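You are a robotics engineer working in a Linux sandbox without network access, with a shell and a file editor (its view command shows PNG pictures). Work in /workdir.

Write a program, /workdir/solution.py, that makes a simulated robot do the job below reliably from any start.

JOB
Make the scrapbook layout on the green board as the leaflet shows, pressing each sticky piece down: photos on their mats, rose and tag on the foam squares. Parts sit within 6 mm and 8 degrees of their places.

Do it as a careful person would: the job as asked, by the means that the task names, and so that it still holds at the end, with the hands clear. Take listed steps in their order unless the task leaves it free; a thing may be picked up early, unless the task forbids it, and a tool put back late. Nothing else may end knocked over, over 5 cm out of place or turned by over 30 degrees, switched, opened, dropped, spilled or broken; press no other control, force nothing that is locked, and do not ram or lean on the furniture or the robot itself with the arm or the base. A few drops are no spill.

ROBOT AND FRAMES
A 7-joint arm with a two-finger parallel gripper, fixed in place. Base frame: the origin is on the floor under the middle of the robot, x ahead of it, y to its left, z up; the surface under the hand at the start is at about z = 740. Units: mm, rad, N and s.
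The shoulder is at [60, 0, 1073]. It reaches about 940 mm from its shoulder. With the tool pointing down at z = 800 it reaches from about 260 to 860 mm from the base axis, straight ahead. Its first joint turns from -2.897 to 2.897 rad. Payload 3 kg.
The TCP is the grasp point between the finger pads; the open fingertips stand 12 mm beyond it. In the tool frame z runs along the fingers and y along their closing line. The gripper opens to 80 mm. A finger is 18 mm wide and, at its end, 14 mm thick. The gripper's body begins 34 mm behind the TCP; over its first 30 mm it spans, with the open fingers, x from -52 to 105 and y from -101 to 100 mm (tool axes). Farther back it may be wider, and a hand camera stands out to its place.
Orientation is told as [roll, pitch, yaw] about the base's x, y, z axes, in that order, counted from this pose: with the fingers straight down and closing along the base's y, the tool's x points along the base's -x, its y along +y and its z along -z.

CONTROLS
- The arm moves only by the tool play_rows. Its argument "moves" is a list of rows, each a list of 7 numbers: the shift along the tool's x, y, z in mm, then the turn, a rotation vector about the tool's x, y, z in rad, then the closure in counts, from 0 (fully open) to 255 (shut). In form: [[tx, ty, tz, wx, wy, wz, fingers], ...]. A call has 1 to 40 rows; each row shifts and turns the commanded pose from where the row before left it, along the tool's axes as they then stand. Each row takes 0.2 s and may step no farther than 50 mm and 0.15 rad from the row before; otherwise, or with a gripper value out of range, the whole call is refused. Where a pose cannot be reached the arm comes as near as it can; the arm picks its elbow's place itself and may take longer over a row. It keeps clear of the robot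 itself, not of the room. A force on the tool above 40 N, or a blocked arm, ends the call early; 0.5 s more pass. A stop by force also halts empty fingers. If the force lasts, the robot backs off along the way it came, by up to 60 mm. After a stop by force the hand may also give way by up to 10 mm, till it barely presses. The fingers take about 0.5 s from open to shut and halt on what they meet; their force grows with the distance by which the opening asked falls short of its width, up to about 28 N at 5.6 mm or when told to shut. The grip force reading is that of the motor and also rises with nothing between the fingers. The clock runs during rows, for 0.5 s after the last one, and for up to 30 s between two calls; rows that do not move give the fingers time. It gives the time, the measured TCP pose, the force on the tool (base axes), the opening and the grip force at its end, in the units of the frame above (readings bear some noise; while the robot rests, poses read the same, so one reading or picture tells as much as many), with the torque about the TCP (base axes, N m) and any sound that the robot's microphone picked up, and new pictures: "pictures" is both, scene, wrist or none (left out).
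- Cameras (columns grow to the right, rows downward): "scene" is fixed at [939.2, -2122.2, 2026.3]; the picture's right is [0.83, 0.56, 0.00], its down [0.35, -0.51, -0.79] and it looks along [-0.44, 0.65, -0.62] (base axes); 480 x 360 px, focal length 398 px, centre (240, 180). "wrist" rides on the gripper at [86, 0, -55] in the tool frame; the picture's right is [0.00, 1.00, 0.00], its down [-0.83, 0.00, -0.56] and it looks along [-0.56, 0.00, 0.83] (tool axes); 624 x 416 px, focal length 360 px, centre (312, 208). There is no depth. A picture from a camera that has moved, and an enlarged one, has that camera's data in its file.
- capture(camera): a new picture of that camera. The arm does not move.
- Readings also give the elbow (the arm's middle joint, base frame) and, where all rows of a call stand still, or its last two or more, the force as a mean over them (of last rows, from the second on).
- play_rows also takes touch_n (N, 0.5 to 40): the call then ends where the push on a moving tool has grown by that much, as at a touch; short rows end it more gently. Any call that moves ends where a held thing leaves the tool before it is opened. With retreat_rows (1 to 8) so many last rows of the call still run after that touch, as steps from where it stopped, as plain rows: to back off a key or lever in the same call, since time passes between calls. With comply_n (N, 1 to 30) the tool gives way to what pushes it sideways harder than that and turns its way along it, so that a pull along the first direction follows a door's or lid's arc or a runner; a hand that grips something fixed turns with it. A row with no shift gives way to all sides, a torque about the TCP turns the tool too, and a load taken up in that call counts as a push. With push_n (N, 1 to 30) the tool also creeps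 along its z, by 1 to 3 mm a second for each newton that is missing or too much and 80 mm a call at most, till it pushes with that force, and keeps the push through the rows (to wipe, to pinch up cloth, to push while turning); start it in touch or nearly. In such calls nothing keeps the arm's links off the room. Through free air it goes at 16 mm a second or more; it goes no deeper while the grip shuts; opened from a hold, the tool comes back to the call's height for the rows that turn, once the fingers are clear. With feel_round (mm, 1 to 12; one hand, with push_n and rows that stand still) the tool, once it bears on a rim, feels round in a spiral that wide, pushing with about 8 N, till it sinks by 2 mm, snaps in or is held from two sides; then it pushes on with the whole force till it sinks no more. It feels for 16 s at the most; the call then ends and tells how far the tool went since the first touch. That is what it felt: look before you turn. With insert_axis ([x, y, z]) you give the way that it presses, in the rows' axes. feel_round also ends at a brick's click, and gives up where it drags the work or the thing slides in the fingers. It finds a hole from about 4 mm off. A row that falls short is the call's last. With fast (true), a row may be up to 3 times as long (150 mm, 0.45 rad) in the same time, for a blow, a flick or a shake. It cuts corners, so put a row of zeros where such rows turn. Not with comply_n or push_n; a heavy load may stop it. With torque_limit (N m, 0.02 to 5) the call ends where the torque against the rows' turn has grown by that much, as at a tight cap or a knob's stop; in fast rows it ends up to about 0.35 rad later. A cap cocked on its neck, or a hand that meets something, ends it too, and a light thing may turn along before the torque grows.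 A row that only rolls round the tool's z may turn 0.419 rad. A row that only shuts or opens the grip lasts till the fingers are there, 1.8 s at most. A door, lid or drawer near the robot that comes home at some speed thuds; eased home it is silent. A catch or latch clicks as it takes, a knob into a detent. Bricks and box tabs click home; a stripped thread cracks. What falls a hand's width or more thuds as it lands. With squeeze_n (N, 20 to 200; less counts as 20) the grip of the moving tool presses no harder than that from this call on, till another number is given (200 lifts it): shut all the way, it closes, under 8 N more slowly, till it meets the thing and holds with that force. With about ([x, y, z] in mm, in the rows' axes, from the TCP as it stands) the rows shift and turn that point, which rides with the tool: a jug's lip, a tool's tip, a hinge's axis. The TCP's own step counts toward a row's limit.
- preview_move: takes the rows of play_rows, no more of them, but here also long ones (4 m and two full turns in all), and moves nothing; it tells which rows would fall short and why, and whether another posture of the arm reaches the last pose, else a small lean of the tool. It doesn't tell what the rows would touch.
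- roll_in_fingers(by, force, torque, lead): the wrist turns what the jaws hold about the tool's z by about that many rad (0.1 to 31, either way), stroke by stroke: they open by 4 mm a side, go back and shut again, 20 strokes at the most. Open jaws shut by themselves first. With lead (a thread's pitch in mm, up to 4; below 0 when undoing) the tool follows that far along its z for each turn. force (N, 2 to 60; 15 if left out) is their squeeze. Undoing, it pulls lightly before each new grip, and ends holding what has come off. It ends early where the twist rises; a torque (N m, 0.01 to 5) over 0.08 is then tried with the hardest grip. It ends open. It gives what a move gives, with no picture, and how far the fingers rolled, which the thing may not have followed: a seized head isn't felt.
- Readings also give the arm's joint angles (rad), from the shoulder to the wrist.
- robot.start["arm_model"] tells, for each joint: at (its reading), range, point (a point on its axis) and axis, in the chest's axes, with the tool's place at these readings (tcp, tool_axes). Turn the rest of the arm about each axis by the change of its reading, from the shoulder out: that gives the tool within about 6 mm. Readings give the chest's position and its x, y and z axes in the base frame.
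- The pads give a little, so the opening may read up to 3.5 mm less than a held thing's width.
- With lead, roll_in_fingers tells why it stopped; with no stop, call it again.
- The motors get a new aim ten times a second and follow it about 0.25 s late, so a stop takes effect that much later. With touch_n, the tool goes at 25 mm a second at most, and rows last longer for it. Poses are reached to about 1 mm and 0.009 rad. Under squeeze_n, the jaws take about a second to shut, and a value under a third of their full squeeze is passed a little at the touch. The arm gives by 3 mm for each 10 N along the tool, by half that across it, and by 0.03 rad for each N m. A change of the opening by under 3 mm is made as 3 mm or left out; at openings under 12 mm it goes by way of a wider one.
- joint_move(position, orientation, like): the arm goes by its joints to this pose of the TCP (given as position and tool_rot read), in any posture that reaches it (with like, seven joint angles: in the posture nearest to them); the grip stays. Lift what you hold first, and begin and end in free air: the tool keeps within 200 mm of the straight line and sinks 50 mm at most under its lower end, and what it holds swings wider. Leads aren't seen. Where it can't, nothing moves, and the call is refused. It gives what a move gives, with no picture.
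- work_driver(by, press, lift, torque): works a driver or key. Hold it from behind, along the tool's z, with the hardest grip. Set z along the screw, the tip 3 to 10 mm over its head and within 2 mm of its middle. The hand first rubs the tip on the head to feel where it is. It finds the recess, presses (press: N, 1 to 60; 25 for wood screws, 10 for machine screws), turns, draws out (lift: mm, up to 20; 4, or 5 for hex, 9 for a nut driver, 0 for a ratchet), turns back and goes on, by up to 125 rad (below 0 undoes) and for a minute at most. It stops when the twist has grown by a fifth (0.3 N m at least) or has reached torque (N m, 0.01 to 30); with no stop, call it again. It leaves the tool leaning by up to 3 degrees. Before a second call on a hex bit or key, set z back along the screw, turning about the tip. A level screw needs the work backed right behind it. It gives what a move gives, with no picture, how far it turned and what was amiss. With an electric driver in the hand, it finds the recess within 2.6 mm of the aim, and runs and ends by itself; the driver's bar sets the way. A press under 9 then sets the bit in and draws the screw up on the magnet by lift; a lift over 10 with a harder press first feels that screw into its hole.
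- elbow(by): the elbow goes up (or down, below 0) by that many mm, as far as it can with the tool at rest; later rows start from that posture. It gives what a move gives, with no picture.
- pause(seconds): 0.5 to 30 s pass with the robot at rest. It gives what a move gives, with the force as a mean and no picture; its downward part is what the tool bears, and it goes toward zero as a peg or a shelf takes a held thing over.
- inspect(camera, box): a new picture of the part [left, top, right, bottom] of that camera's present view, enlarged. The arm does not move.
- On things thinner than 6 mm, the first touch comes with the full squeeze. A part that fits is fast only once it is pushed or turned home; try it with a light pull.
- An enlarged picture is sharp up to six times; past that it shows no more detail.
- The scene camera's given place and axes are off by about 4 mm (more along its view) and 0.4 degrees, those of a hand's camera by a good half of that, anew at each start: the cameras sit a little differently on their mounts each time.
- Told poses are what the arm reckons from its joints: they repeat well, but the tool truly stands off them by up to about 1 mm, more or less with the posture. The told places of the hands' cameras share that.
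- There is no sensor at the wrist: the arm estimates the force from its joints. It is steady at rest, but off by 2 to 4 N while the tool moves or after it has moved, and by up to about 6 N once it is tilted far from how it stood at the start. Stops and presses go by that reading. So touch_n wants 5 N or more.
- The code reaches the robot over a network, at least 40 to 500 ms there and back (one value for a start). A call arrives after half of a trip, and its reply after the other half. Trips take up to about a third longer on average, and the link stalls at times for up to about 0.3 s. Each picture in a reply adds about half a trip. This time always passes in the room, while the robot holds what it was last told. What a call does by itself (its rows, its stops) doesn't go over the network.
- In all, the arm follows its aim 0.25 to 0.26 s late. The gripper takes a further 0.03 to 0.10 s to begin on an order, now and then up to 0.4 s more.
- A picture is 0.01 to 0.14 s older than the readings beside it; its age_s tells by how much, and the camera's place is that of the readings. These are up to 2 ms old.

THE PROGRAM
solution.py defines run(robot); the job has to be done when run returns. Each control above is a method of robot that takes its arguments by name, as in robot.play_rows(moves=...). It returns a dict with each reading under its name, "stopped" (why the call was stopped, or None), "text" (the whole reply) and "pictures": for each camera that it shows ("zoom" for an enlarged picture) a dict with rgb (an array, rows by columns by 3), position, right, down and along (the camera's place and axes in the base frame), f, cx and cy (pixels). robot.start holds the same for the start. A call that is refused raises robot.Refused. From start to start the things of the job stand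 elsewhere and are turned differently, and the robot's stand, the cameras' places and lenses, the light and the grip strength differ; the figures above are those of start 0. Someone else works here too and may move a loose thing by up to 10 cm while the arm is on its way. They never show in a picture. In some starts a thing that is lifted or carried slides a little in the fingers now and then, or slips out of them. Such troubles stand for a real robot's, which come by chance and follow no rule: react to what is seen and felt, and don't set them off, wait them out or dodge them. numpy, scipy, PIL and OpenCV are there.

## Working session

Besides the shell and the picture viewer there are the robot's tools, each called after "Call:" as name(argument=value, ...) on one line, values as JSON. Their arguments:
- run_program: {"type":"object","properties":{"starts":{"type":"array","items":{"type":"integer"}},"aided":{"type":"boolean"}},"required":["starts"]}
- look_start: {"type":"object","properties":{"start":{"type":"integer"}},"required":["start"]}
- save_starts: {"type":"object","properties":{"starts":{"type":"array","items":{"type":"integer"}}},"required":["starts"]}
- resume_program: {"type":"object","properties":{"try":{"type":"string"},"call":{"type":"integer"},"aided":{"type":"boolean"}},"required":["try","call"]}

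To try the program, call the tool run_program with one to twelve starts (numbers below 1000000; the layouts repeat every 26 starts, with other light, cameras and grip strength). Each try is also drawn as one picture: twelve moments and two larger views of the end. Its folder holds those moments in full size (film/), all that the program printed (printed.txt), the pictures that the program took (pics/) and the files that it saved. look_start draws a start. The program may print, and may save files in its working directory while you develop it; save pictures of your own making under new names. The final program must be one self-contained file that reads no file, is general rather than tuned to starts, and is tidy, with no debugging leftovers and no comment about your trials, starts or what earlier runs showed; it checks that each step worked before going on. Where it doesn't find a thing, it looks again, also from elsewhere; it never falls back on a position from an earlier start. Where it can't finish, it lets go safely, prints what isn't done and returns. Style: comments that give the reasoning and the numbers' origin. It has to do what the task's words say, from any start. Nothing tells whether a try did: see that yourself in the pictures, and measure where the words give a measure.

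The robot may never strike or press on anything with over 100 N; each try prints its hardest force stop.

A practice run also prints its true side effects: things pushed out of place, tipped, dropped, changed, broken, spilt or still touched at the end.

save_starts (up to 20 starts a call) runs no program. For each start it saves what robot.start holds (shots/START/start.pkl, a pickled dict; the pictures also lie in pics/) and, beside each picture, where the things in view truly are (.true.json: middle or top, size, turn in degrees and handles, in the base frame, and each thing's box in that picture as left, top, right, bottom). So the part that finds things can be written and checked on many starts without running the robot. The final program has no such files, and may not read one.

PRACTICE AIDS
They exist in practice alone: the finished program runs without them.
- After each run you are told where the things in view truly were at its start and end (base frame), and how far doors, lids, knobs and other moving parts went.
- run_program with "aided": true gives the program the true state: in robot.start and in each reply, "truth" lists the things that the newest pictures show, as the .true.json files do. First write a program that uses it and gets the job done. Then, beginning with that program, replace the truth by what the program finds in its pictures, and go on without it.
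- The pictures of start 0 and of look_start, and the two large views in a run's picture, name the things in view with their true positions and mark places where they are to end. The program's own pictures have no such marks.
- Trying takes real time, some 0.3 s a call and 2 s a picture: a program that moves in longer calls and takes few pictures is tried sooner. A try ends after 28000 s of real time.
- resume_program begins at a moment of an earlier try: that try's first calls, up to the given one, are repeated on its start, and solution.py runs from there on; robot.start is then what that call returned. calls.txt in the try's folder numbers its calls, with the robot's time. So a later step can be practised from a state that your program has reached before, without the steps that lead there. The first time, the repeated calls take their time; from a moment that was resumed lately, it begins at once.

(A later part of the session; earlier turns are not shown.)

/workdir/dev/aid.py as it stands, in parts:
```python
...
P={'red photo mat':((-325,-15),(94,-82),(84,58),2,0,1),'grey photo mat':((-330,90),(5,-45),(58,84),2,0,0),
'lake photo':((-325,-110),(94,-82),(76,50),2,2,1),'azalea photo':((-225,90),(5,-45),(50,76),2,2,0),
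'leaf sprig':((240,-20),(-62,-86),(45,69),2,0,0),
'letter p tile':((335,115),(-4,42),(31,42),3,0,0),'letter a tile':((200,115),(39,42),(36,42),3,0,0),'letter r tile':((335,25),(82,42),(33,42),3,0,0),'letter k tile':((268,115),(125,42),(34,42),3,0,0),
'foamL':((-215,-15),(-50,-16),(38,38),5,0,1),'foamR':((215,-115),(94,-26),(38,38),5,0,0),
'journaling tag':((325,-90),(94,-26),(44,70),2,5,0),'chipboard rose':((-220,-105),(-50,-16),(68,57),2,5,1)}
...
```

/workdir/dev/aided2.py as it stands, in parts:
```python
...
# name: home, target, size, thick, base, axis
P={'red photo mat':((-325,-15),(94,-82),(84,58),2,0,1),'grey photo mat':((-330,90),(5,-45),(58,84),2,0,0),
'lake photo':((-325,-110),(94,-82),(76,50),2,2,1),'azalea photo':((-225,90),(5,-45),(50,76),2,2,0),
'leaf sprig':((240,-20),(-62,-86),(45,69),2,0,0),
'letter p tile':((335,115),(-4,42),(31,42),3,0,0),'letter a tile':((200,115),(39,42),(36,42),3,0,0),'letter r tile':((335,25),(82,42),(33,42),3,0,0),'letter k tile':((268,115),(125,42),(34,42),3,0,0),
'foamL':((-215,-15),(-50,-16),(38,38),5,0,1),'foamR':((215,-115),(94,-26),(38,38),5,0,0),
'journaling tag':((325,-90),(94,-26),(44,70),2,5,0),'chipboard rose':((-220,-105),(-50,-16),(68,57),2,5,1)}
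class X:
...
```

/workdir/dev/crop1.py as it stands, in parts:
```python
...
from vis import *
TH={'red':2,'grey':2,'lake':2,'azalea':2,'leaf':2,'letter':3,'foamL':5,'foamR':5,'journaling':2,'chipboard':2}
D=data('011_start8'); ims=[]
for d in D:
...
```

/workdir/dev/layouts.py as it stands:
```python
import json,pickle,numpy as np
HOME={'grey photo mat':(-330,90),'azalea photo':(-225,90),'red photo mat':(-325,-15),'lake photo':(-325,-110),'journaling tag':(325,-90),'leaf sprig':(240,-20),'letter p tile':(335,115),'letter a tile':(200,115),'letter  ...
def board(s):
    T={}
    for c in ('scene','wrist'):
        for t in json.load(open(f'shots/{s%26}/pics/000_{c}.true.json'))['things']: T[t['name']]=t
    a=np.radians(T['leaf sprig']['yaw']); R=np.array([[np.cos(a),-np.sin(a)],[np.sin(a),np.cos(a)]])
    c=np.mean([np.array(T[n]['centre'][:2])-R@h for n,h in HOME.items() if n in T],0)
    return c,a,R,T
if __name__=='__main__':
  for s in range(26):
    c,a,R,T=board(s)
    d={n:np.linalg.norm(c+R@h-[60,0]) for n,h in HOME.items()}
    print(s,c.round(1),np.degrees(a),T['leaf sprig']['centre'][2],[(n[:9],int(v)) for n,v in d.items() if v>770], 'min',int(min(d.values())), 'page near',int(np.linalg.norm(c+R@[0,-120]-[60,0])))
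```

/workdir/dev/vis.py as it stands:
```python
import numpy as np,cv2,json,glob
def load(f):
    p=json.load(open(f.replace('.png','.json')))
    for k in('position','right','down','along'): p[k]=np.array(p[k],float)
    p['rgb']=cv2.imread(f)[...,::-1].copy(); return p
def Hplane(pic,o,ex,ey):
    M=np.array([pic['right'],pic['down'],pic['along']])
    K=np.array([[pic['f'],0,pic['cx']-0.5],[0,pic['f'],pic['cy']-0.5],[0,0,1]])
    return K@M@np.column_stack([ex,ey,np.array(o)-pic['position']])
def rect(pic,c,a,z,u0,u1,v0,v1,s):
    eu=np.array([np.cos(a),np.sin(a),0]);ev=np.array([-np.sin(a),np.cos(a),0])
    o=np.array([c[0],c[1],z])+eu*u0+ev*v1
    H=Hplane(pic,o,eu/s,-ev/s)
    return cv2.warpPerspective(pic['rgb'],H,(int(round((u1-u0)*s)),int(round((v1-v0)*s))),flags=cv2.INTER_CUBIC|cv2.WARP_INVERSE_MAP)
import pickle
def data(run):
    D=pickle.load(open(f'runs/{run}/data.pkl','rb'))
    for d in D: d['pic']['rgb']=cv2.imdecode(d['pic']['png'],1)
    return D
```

View /workdir/pics/crops_a.png

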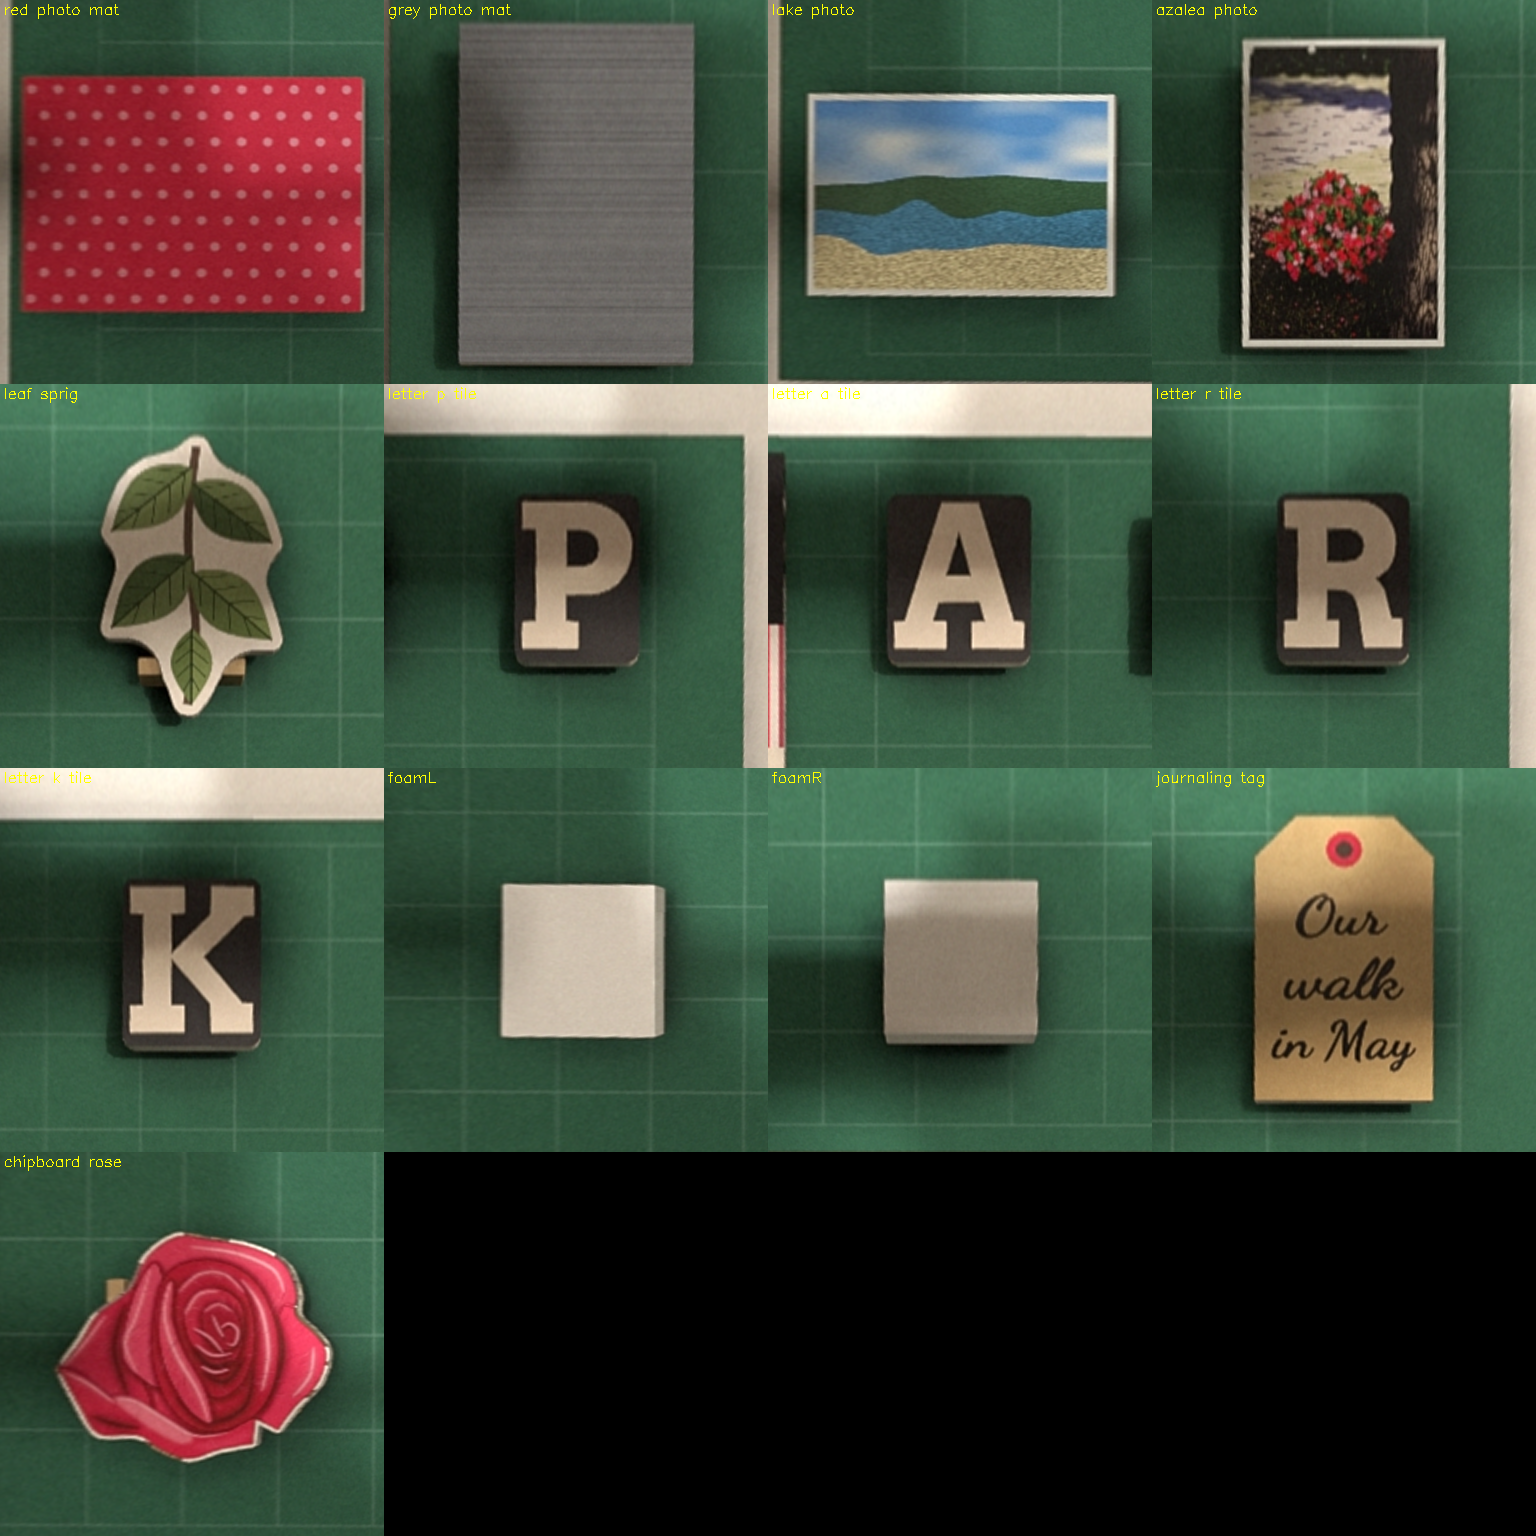

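```bash
cd /workdir && cat > dev/crop2.py <<'E'
import sys; sys.path.insert(0,'dev')
from vis import *
D=data('011_start8'); ims=[]
want=[('survey',-230),('survey',0),('survey',230),('cal',0),('cal',1),('pick','letter a tile'),('over','red photo mat'),('over','letter k tile'),('over','chipboard rose'),('set','letter k tile'),('set','foamR'),('end',0)]
for w in want:
    d=[d for d in D if d['tag']==w][0]; im=d['pic']['rgb'].copy(); cv2.putText(im,str(w),(3,14),0,0.5,(255,255,0),1); ims.append(im)
cv2.imwrite('pics/views_a.png',np.vstack([np.hstack(ims[i:i+3]) for i in range(0,len(ims),3)])[...,::-1])
print({k:v for k,v in D[0]['pic'].items() if k not in('rgb','png')})
E
python dev/crop2.py
```

```text
{'position': array([ 394.5,  379.8, 1107.3]), 'right': array([-0.0012,  1.    , -0.0062]), 'down': array([0.9566, 0.003 , 0.2914]), 'along': array([ 0.2914, -0.0056, -0.9566]), 'f': 360.4, 'cx': 312.0, 'cy': 208.0, 'age_s': 0.026}
```

View /workdir/pics/views_a.png

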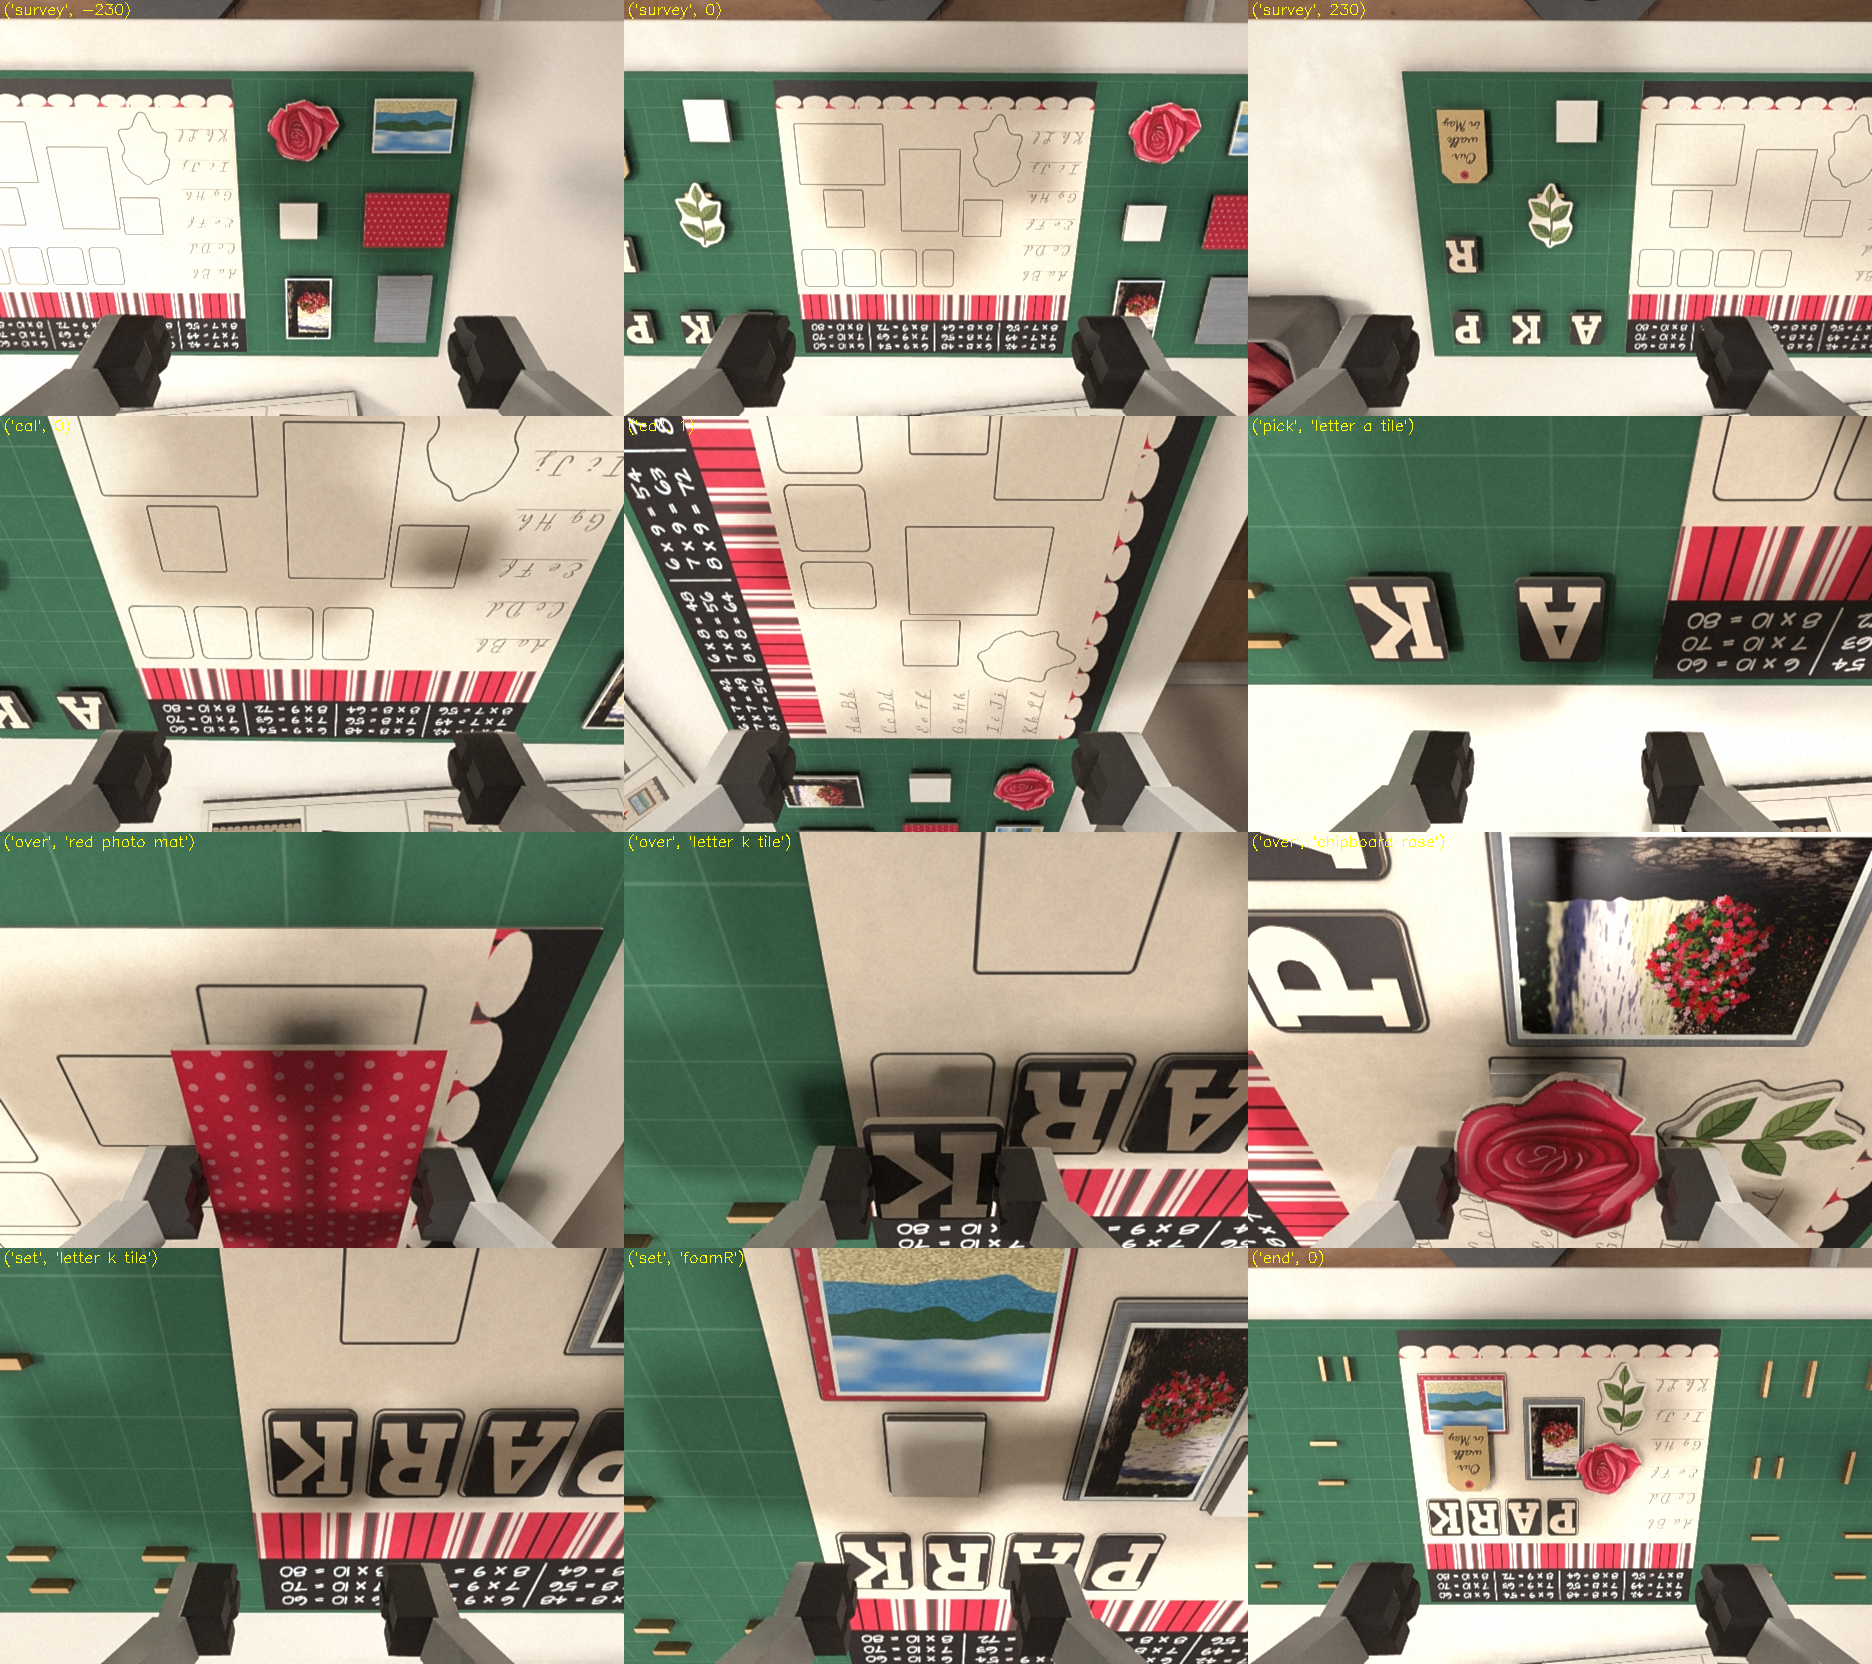

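```bash
cd /workdir && python - <<'E'
import pickle,numpy as np
s=pickle.load(open('shots/0/start.pkl','rb'))
print(s.keys()); 
m=s['arm_model']; 
for k,v in m.items(): print(k,v)
print(s['text'][:1500])
for i in range(26):
    s=pickle.load(open(f'shots/{i}/start.pkl','rb')); print(i,s['position'],s['tool_rot'],s.get('chest_position',s.get('chest position')),s['pictures']['wrist']['f'],s['pictures']['wrist']['rgb'].shape)
E
cat > dev/crop3.py <<'E'
import sys; sys.path.insert(0,'dev')
from vis import *
D=data('011_start8')
d=[d for d in D if d['tag']==('survey',0)][0]; c,a=d['board']; a=np.radians(a)
A=rect(d['pic'],c,a,747.5,-170,170,-170,170,3)
d=[d for d in D if d['tag']==('cal',1)][0]
B=rect(d['pic'],c,a,747.5,-170,170,-170,170,3)
for im in (A,B):
    for t in range(-150,151,50):
        cv2.line(im,((t+170)*3,0),((t+170)*3,12),(0,0,255),1); cv2.putText(im,str(t),((t+170)*3+2,24),0,0.4,(0,0,255),1)
        cv2.line(im,(0,(170-t)*3),(12,(170-t)*3),(0,0,255),1); cv2.putText(im,str(t),(14,(170-t)*3+4),0,0.4,(0,0,255),1)
cv2.imwrite('pics/page_a.png',np.hstack([A,B])[...,::-1])
E
python dev/crop3.py
```

```text
dict_keys(['stopped', 'text', 'time_s', 'position', 'tool_rot', 'contact_force', 'torque', 'finger_gap', 'gripper_force', 'joint angles', 'elbow', 'chest position', 'chest axes', 'pictures', 'arm_model'])
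at [0.84666, 0.00436, 0.02723, 2.26579, -0.0007, 0.87197, 0.87476]
range [[-2.86234, 2.86234], [-1.72788, 1.72788], [-2.86234, 2.86234], [0.10472, 3.03687], [-2.86234, 2.86234], [-0.57596, 3.12414], [-3.64774, 2.07694]]
point [[60.0, 0.0, 0.0], [60.0, 0.0, 0.0], [60.9, 1.0, 316.0], [113.9, 64.3, 315.6], [336.5, 330.4, 131.6], [336.5, 330.4, 131.6], [393.0, 397.8, 24.5]]
axis [[0.0, 0.0, 1.0], [-0.7491, 0.6625, 0.0], [0.0029, 0.0033, 1.0], [-0.7668, 0.6419, 0.0001], [0.4911, 0.5868, -0.6438], [-0.7671, 0.6415, -0.0005], [-0.0001, -0.0008, -1.0]]
slides [False, False, False, False, False, False, False]
tcp [393.0, 397.7, -75.5]
tool_axes [[-1.0, 0.0004, 0.0001], [0.0004, 1.0, -0.0008], [-0.0001, -0.0008, -1.0]]
time_s: 0.0
position: [393.1, 397.7, 997.5]
tool_rot: [0.0, 0.0, 0.0]
contact_force: [0.0, 0.0, 0.0]
torque: [0.0, 0.0, 0.0]
finger_gap: 80.0
gripper_force: 0.1
joint angles: [0.846, 0.003, 0.028, 2.265, 0.0, 0.873, 0.874]
elbow: [114.2, 64.1, 1388.9]
chest position: [0.0, 0.1, 1072.9]
chest axes: [[1.0, 0.0, 0.0], [0.0, 1.0, 0.0], [0.0, 0.0, 1.0]]
0 [393.1, 397.7, 997.5] [0.0, 0.0, 0.0] [0.0, 0.1, 1072.9] 360.4 (416, 624, 3)
1 [400.5, 274.7, 986.1] [0.0, -0.002, 0.0] [0.0, 0.1, 1073.0] 360.4 (416, 624, 3)
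2 [238.2, 334.2, 1003.7] [0.0, 0.0, 0.001] [-0.1, 0.0, 1073.0] 360.4 (416, 624, 3)
3 [400.7, -156.9, 1032.1] [0.0, 0.0, 0.001] [0.2, 0.2, 1073.1] 360.4 (416, 624, 3)
4 [209.1, 473.1, 990.0] [0.0, 0.0, -0.002] [-0.0, 0.1, 1073.1] 360.4 (416, 624, 3)
5 [355.2, 432.3, 1077.9] [0.0, 0.0, 0.0] [-0.0, -0.1, 1073.0] 360.4 (416, 624, 3)
6 [99.0, 536.0, 1027.2] [0.004, 0.002, 0.002] [-0.0, -0.1, 1073.0] 360.4 (416, 624, 3)
7 [439.8, 205.3, 1072.8] [0.0, 0.0, 0.0] [-0.1, 0.0, 1073.0] 360.4 (416, 624, 3)
8 [204.6, 393.9, 1018.2] [0.0, 0.0, 0.002] [-0.0, -0.1, 1073.1] 360.4 (416, 624, 3)
9 [501.7, 61.7, 1000.7] [0.002, 0.002, -0.002] [-0.1, 0.0, 1073.0] 360.4 (416, 624, 3)
10 [197.3, 473.9, 1052.7] [0.0, 0.0, 0.0] [-0.0, -0.0, 1073.0] 360.4 (416, 624, 3)
11 [366.7, 101.6, 1063.2] [0.0, 0.0, 0.0] [0.0, -0.0, 1073.1] 360.4 (416, 624, 3)
12 [294.5, 457.5, 1081.6] [0.0, 0.0, 0.002] [-0.1, -0.0, 1072.9] 360.4 (416, 624, 3)
13 [470.2, 121.0, 1010.4] [0.0, 0.0, 0.005] [0.1, 0.0, 1072.9] 360.4 (416, 624, 3)
14 [-65.3, 442.1, 1020.9] [0.0, 0.0, 0.0] [0.0, -0.0, 1072.9] 360.4 (416, 624, 3)
15 [487.9, 182.9, 1011.8] [0.0, 0.0, 0.0] [0.2, 0.0, 1073.1] 360.4 (416, 624, 3)
16 [400.7, 273.4, 983.9] [0.0, 0.0, 0.0] [-0.4, 0.2, 1072.8] 360.4 (416, 624, 3)
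17 [402.1, 236.7, 995.2] [0.0, 0.0, 0.0] [0.0, 0.0, 1073.0] 360.4 (416, 624, 3)
18 [363.8, 425.4, 1008.5] [0.0, 0.0, 0.0] [0.0, 0.2, 1073.0] 360.4 (416, 624, 3)
19 [495.9, 195.3, 1003.7] [0.0, 0.0, -0.002] [-0.0, -0.2, 1072.8] 360.4 (416, 624, 3)
20 [343.5, 377.6, 1071.9] [0.0, 0.0, 0.0] [-0.1, -0.0, 1072.9] 360.4 (416, 624, 3)
21 [460.3, 149.4, 1030.7] [0.0, 0.002, 0.0] [-0.0, 0.2, 1072.9] 360.4 (416, 624, 3)
22 [460.2, 168.1, 1027.6] [0.0, 0.0, -0.002] [0.0, -0.1, 1072.9] 360.4 (416, 624, 3)
23 [393.2, 284.2, 1079.5] [0.0, 0.0, 0.0] [-0.2, 0.1, 1072.8] 360.4 (416, 624, 3)
24 [527.3, 152.1, 983.4] [0.0, 0.0, 0.0] [0.1, -0.1, 1072.9] 360.4 (416, 624, 3)
25 [-54.6, 482.2, 1041.4] [0.0, 0.0, 0.002] [0.0, 0.0, 1073.0] 360.4 (416, 624, 3)
```

View /workdir/pics/page_a.png

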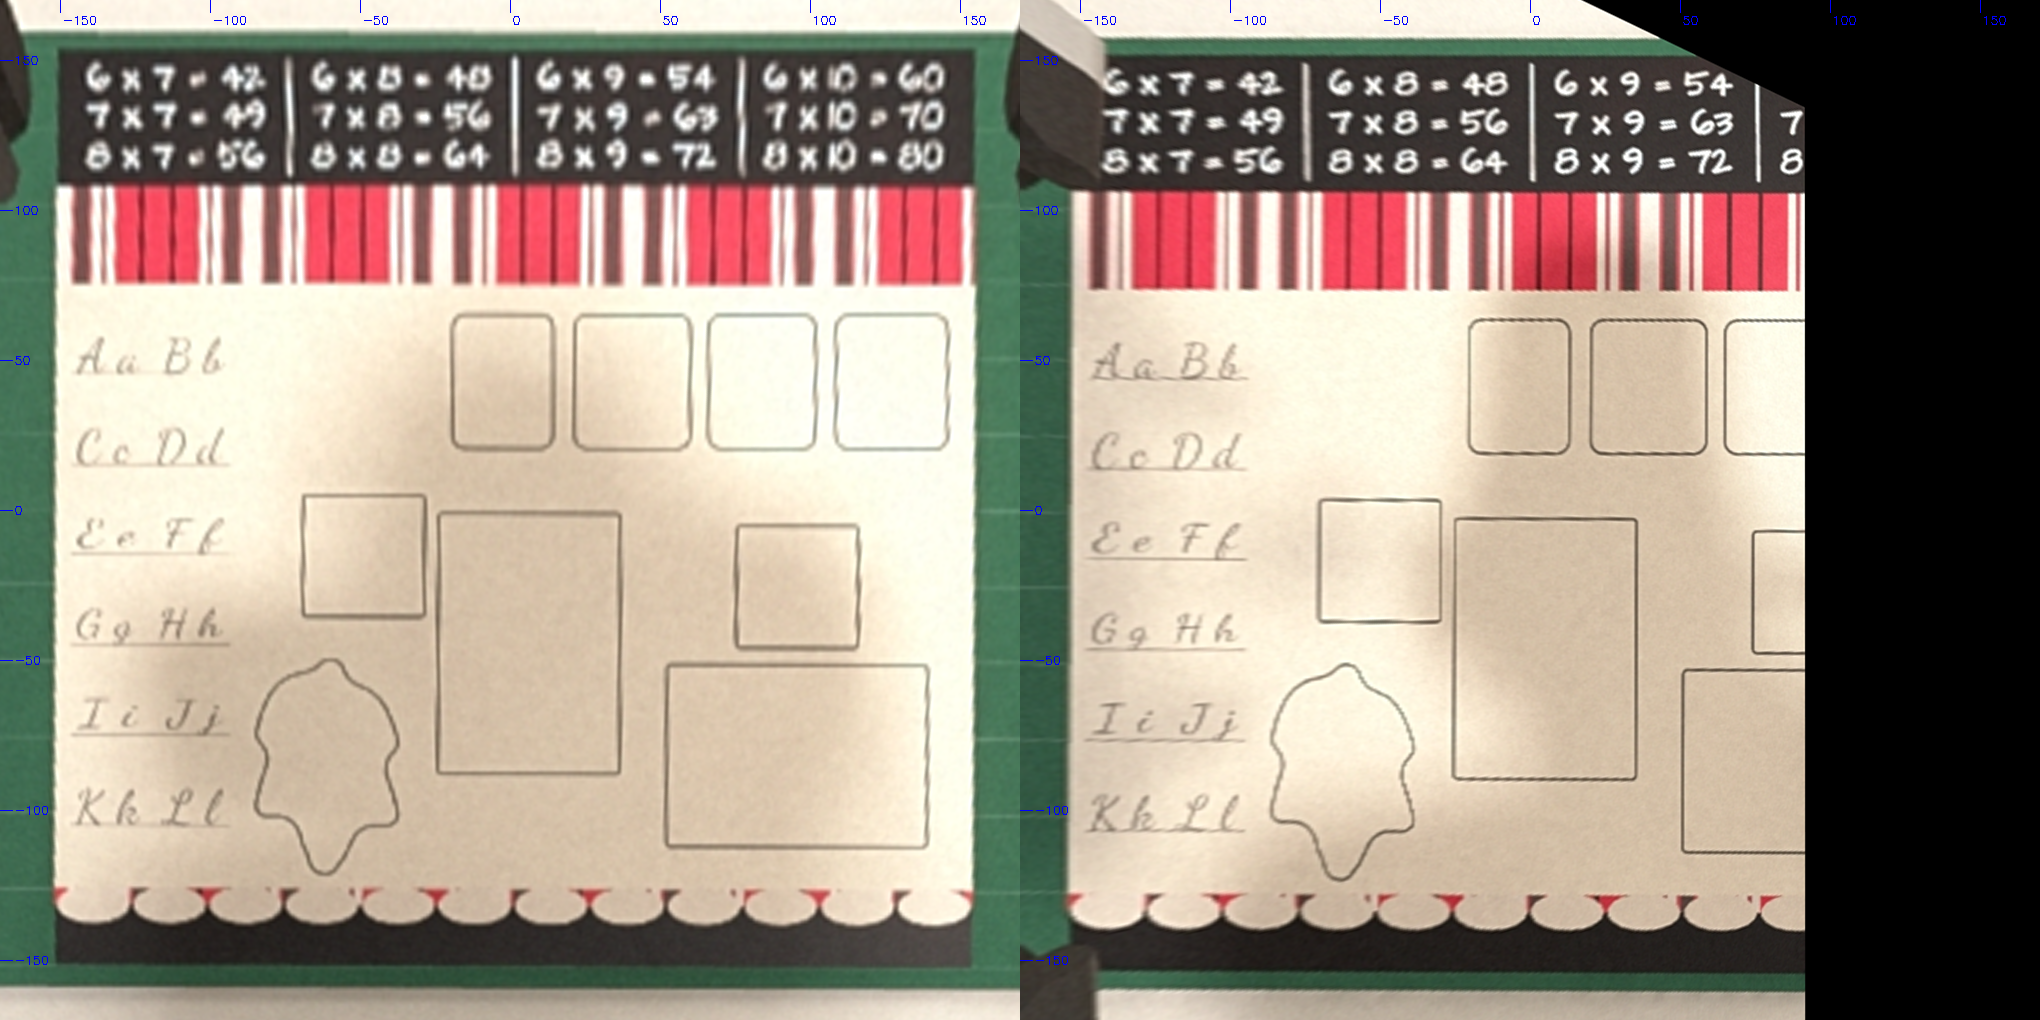

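```bash
cd /workdir
ls runs/008_start0/pics | tail -12; cat > dev/crop4.py <<'E'
import sys; sys.path.insert(0,'dev')
from vis import *
from layouts import board
import glob
fs=sorted(glob.glob('runs/008_start0/pics/*wrist.png'))[-3:]
c,a,R,T=board(0)
ims=[]
for f in fs:
    p=load(f); print(f,R.T@(p['position'][:2]-c),p['position'][2])
    ims.append(rect(p,c,a,753,-390,390,-165,165,2.5))
for im in ims:
    for t in range(-350,351,50): cv2.putText(im,'|%d'%t,(int((t+390)*2.5)-2,12),0,0.4,(0,0,255),1)
cv2.imwrite('pics/rails_a.png',np.vstack(ims)[...,::-1])
E
python dev/crop4.py
```

```text
213_wrist.json
213_wrist.png
217_wrist.json
217_wrist.png
222_wrist.json
222_wrist.png
228_wrist.json
228_wrist.png
229_wrist.json
229_wrist.png
230_zoom.json
230_zoom.png
runs/008_start0/pics/222_wrist.png [ 36.2235498  -15.45189027] 864.2
runs/008_start0/pics/228_wrist.png [ 35.79928573 -14.74478349] 864.3
runs/008_start0/pics/229_wrist.png [ -0.97026689 -55.47413409] 1091.4
```

```bash
cd /workdir && cat > dev/crop5.py <<'E'
import sys; sys.path.insert(0,'dev')
from vis import *
exec(open('dev/aid.py').read().split('class X')[0])
best={}
for run in (8,6,12,25):
  D=data(f'011_start{run}'); c,a=D[0]['board']; a=np.radians(a)
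  R=np.array([[np.cos(a),-np.sin(a)],[np.sin(a),np.cos(a)]])
  for n in P:
    h=np.array(P[n][0]); w=np.r_[c+R@h,753]
    for d in D:
        if np.linalg.norm(d['known'][n][:2]-h)<60: continue
        p=d['pic']; q=np.array([p['right'],p['down'],p['along']])@(w-p['position'])
        if q[2]<=0: continue
        x,y=q[:2]/q[2]*p['f']+[312,208]; m=30*360/q[2]
        if m<x<624-m and m*.6<y<310-m*.5:
            s=np.linalg.norm(q)
            if n not in best or s<best[n][0]: best[n]=(s,rect(p,c,a,753,h[0]-48,h[0]+48,h[1]-48,h[1]+48,4))
ims=[]
for n in P:
    im=best[n][1] if n in best else np.zeros((384,384,3),np.uint8)
    sz=np.array(P[n][2])*2
    cv2.rectangle(im,tuple(int(v) for v in 192-sz),tuple(int(v) for v in 192+sz),(255,255,0),1)
    cv2.putText(im,n,(3,14),0,0.5,(255,255,0),1); ims.append(im)
while len(ims)%5: ims.append(ims[0]*0)
cv2.imwrite('pics/rails_b.png',np.vstack([np.hstack(ims[i:i+5]) for i in range(0,len(ims),5)])[...,::-1])
print({k:round(v[0]) for k,v in best.items()})
E
python dev/crop5.py
```

```text
{'red photo mat': 182, 'azalea photo': 192, 'leaf sprig': 443, 'letter p tile': 169, 'letter a tile': 170, 'foamL': 178, 'foamR': 414, 'chipboard rose': 417, 'grey photo mat': 187}
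```

View /workdir/pics/rails_b.png

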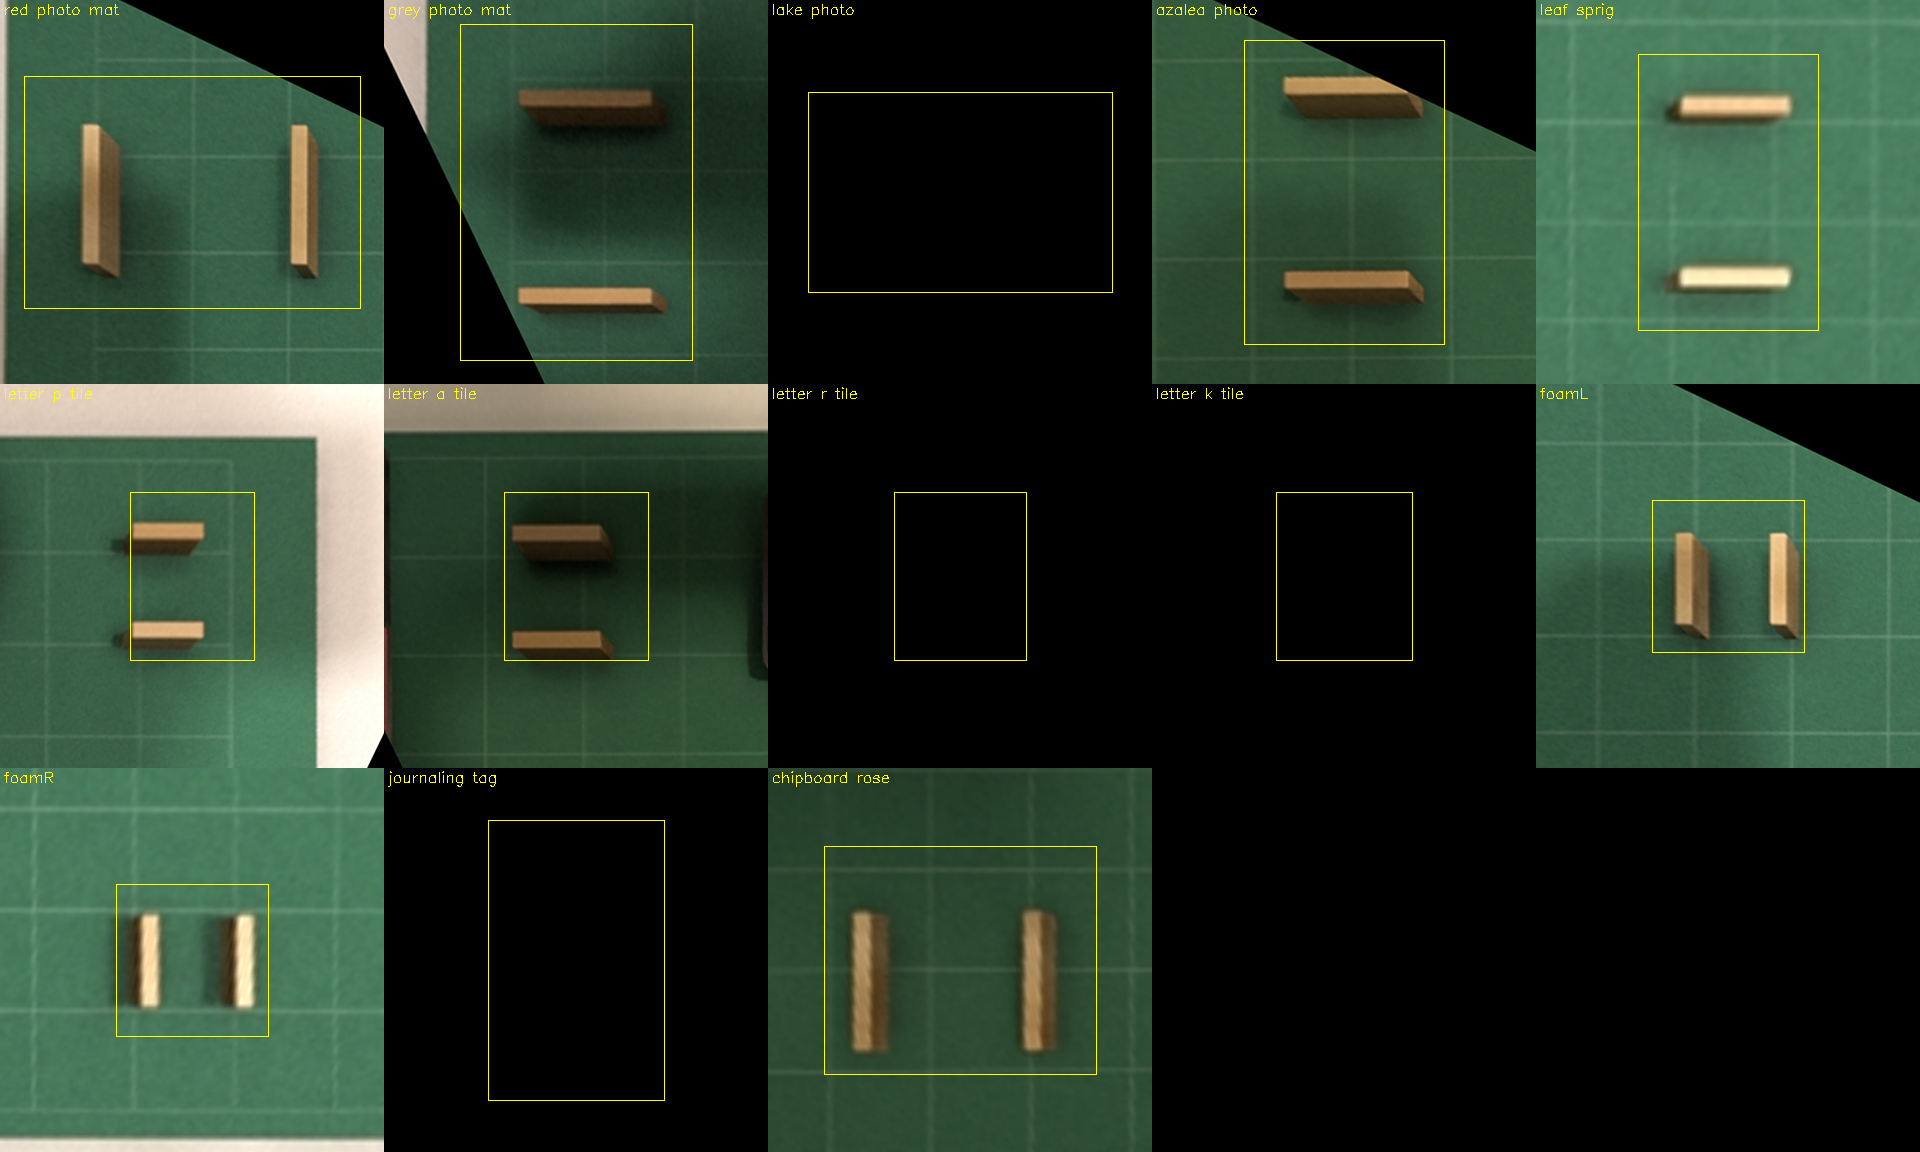

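```bash
cd /workdir
cat > dev/col1.py <<'E'
import sys; sys.path.insert(0,'dev')
from vis import *
np.set_printoptions(precision=2,suppress=True,linewidth=200)
def lc(x): 
    l=np.log(np.asarray(x,float)+10); return np.array([l.mean(),l[0]-l[1],l[2]-l[1]])
def patch(d,u,v,z,r):
    c,a=d['board']; im=rect(d['pic'],c,np.radians(a),z,u-r,u+r,v-r,v+r,1).reshape(-1,3); return np.median(im,0)
for run in (1,2,6,8,12,25):
  D=data(f'011_start{run}'); T={d['tag']:d for d in D}
  print('run',run)
  for nm,k,u,v,z in [('green',('survey',-230),-275,30,746),('green',('survey',0),-170,-60,746),('green',('survey',230),280,-40,746),('green',('pick','red photo mat'),-270,-15,746),('green',('pick','letter r tile'),335,-15,746),('paper',('survey',0),-60,40,747),('paper',('survey',0),60,0,747),('paper',('cal',0),5,-45,747),('paper',('over','grey photo mat'),-50,-60,747),('foam',('survey',-230),-215,-15,758),('foam',('pick','foamL'),-215,-15,758),('foam',('set','foamL'),-50,-16,752),('foam',('set','foamR'),94,-26,752),('grey',('survey',-230),-330,90,755),('grey',('set','grey photo mat'),5,-45,749)]:
    if k in T and run in(1,2,6,8,12,25):
        m=patch(T[k],u,v,z,10); print('  ',nm,k[0][:3],m.astype(int),lc(m),end=';' if nm!='grey' else '')
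  print()
E
python dev/col1.py
```

```text
run 1
   green sur [40 66 49] [ 4.11 -0.42 -0.25];   green sur [50 83 63] [ 4.31 -0.44 -0.24];   green sur [48 77 56] [ 4.24 -0.41 -0.28];   green pic [36 58 42] [ 4.   -0.39 -0.27];   green pic [49 80 58] [ 4.27 -0.42 -0.28];   paper sur [227 199 178] [ 5.35  0.13 -0.11];   paper sur [214 185 163] [ 5.28  0.14 -0.12];   paper cal [198 169 148] [ 5.2   0.15 -0.12];   paper ove [85 72 59] [ 4.4   0.15 -0.17];   foam sur [171 151 137] [ 5.09  0.12 -0.09];   foam pic [201 177 161] [ 5.24  0.12 -0.09];   foam set [166 146 132] [ 5.06  0.12 -0.09];   foam set [113  97  83] [ 4.67  0.14 -0.14];   grey sur [103  97  98] [4.69 0.05 0.01]   grey set [59 53 49] [ 4.15  0.1  -0.07]
run 2
   green sur [48 80 57] [ 4.25 -0.44 -0.3 ];   green sur [50 84 61] [ 4.3  -0.45 -0.28];   green sur [53 88 62] [ 4.33 -0.44 -0.31];   green pic [45 74 52] [ 4.19 -0.42 -0.3 ];   green pic [58 96 68] [ 4.41 -0.44 -0.31];   paper sur [211 190 164] [ 5.29  0.1  -0.14];   paper sur [196 174 148] [ 5.2   0.11 -0.15];   paper cal [198 175 148] [ 5.21  0.12 -0.16];   paper ove [104  88  70] [ 4.57  0.16 -0.2 ];   foam sur [200 182 161] [ 5.25  0.09 -0.12];   foam pic [192 176 155] [ 5.21  0.08 -0.12];   foam set [173 158 139] [ 5.11  0.09 -0.12];   foam set [121 106  88] [ 4.74  0.12 -0.17];   grey sur [120 116 111] [ 4.83  0.03 -0.04]   grey set [60 54 49] [ 4.16  0.08 -0.09]
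run 6
   green sur [50 83 55] [ 4.27 -0.44 -0.36];   green sur [55 91 62] [ 4.36 -0.44 -0.34];   green sur [ 62 100  67] [ 4.44 -0.42 -0.36];   green pic [43 69 46] [ 4.12 -0.4  -0.34];   green pic [54 88 59] [ 4.33 -0.43 -0.36];   paper sur [247 220 180] [ 5.41  0.11 -0.19];   paper sur [240 211 170] [ 5.37  0.12 -0.21];   paper cal [198 172 138] [ 5.18  0.13 -0.21];   paper ove [91 76 56] [ 4.42  0.16 -0.26];   foam sur [209 188 157] [ 5.27  0.1  -0.17];   foam pic [189 170 141] [ 5.17  0.1  -0.18];   foam set [181 157 121] [ 5.08  0.13 -0.24];   foam set [123 106  83] [ 4.73  0.14 -0.22];   grey sur [122 116 105] [ 4.82  0.05 -0.09]   grey set [65 59 49] [ 4.21  0.08 -0.16]
run 8
   green sur [58 96 72] [ 4.43 -0.44 -0.26];   green sur [ 63 108  81] [ 4.52 -0.48 -0.26];   green sur [54 91 67] [ 4.37 -0.46 -0.27];   green pic [42 70 51] [ 4.15 -0.43 -0.27];   green pic [59 99 73] [ 4.45 -0.46 -0.27];   paper sur [254 243 219] [ 5.51  0.04 -0.1 ];   paper sur [233 213 187] [ 5.4   0.09 -0.12];   paper cal [204 185 161] [ 5.26  0.09 -0.13];   paper ove [115  99  82] [ 4.68  0.13 -0.17];   foam sur [219 204 186] [ 5.36  0.07 -0.09];   foam pic [207 193 175] [ 5.3   0.07 -0.09];   foam set [186 173 156] [ 5.2   0.07 -0.1 ];   foam set [134 120 103] [ 4.85  0.1  -0.14];   grey sur [148 146 146] [5.05 0.01 0.  ]   grey set [74 69 65] [ 4.37  0.06 -0.05]
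run 12
   green sur [46 77 58] [ 4.24 -0.44 -0.25];   green sur [52 88 67] [ 4.35 -0.46 -0.24];   green sur [45 74 54] [ 4.2  -0.42 -0.27];   green pic [46 75 55] [ 4.21 -0.42 -0.27];   green pic [51 86 63] [ 4.32 -0.45 -0.27];   paper sur [220 201 181] [ 5.35  0.09 -0.1 ];   paper sur [193 172 152] [ 5.2   0.11 -0.12];   paper cal [169 148 130] [ 5.06  0.12 -0.12];   paper ove [103  88  73] [ 4.58  0.14 -0.17];   foam sur [177 161 148] [ 5.15  0.09 -0.08];   foam pic [201 183 167] [ 5.26  0.09 -0.09];   foam set [156 141 126] [ 5.01  0.09 -0.1 ];   foam set [141 125 107] [ 4.89  0.11 -0.14];   grey sur [127 122 123] [4.9  0.04 0.01]   grey set [56 52 48] [ 4.13  0.06 -0.07]
run 25
   green sur [ 72 117  82] [ 4.59 -0.44 -0.32];   green sur [ 74 121  85] [ 4.62 -0.44 -0.32];   green sur [ 83 132  91] [ 4.7  -0.42 -0.34];   green pic [57 89 61] [ 4.35 -0.39 -0.33];   green pic [ 71 116  79] [ 4.57 -0.44 -0.35];   paper sur [255 255 234] [ 5.55  0.   -0.08];   paper sur [255 251 209] [ 5.51  0.02 -0.18];   paper cal [255 247 203] [ 5.5   0.03 -0.19];   paper ove [134 113  87] [ 4.79  0.16 -0.24];   foam sur [255 248 213] [ 5.51  0.03 -0.15];   foam pic [255 233 199] [ 5.47  0.09 -0.15];   foam set [252 227 194] [ 5.45  0.1  -0.15];   foam set [170 142 110] [ 5.    0.17 -0.24];   grey sur [178 171 159] [ 5.19  0.04 -0.07]   grey set [88 80 69] [ 4.48  0.09 -0.13]
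```

```bash
cd /workdir && cat > dev/trace.py <<'E'
import sys; sys.path.insert(0,'dev')
from vis import *
TH={'red':2,'grey':2,'lake':2,'azalea':2,'leaf':2,'letter':3,'foamL':5,'foamR':5,'journaling':2,'chipboard':2}
S=8
out={}
for run in (8,6,12,25,1,2):
  for d in data(f'011_start{run}'):
    if d['tag'][0]=='pick':
        n=d['tag'][1]; q=d['known'][n]; c,a=d['board']; a=np.radians(a)
        if abs(q[3])>1 or q[2]<753: continue
        im=rect(d['pic'],c,a,753+TH[n.split()[0]],q[0]-48,q[0]+48,q[1]-48,q[1]+48,S).astype(np.float32)
        out.setdefault(n,[]).append(im)
avg={}
for n,L in out.items():
    def feat(im):
        g=np.log(im.mean(2)+10); return (g-cv2.GaussianBlur(g,(0,0),20)).astype(np.float32)
    ref=feat(L[0]); acc=[L[0]]
    m=np.zeros(ref.shape,np.uint8); m[80:-80,80:-80]=1
    for im in L[1:]:
        f=feat(im); r=cv2.matchTemplate(f,ref[60:-60,60:-60],cv2.TM_CCOEFF_NORMED); y,x=np.unravel_index(r.argmax(),r.shape)
        W=np.float32([[1,0,x-60],[0,1,y-60]])
        try: _,W=cv2.findTransformECC(ref,f,W,cv2.MOTION_AFFINE,(3,50,1e-5),m,5)
        except Exception as e: print(n,'ecc'); continue
        acc.append(cv2.warpAffine(im,W,ref.shape[::-1],flags=cv2.INTER_LINEAR|cv2.WARP_INVERSE_MAP))
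    avg[n]=np.mean(acc,0); print(n,len(acc))
pickle.dump(avg,open('dev/avg.pkl','wb'))
def grid(im,r):
    im=np.ascontiguousarray(np.clip(im,0,255).astype(np.uint8))
    for t in range(-40,41,10):
        k=(t+48)*S
        for s in range(-40,41,10): cv2.drawMarker(im,(k,(s+48)*S),(0,255,255),cv2.MARKER_CROSS,7,1)
        cv2.putText(im,str(t),(k-8,(48-r)*S+12),0,0.4,(255,255,0),1); cv2.putText(im,str(-t),((48-r)*S+2,k+4),0,0.4,(255,255,0),1)
    return im[(48-r)*S:(48+r)*S,(48-r)*S:(48+r)*S]
A=np.hstack([grid(avg[n],42) for n in('lake photo','azalea photo','leaf sprig')])
B=np.hstack([grid(avg[n],42) for n in('journaling tag','chipboard rose','red photo mat')])
cv2.imwrite('pics/avg_a.png',np.vstack([A,B])[...,::-1])
cv2.imwrite('pics/avg_b.png',np.hstack([grid(avg[f'letter {n} tile'],25) for n in 'park'])[...,::-1])
E
python dev/trace.py
```

```text
red photo mat 6
grey photo mat 6
lake photo 6
azalea photo ecc
azalea photo 5
leaf sprig 6
letter p tile 6
letter a tile 6
letter r tile 7
letter k tile 6
foamL 7
foamR 7
journaling tag 6
chipboard rose 6
```

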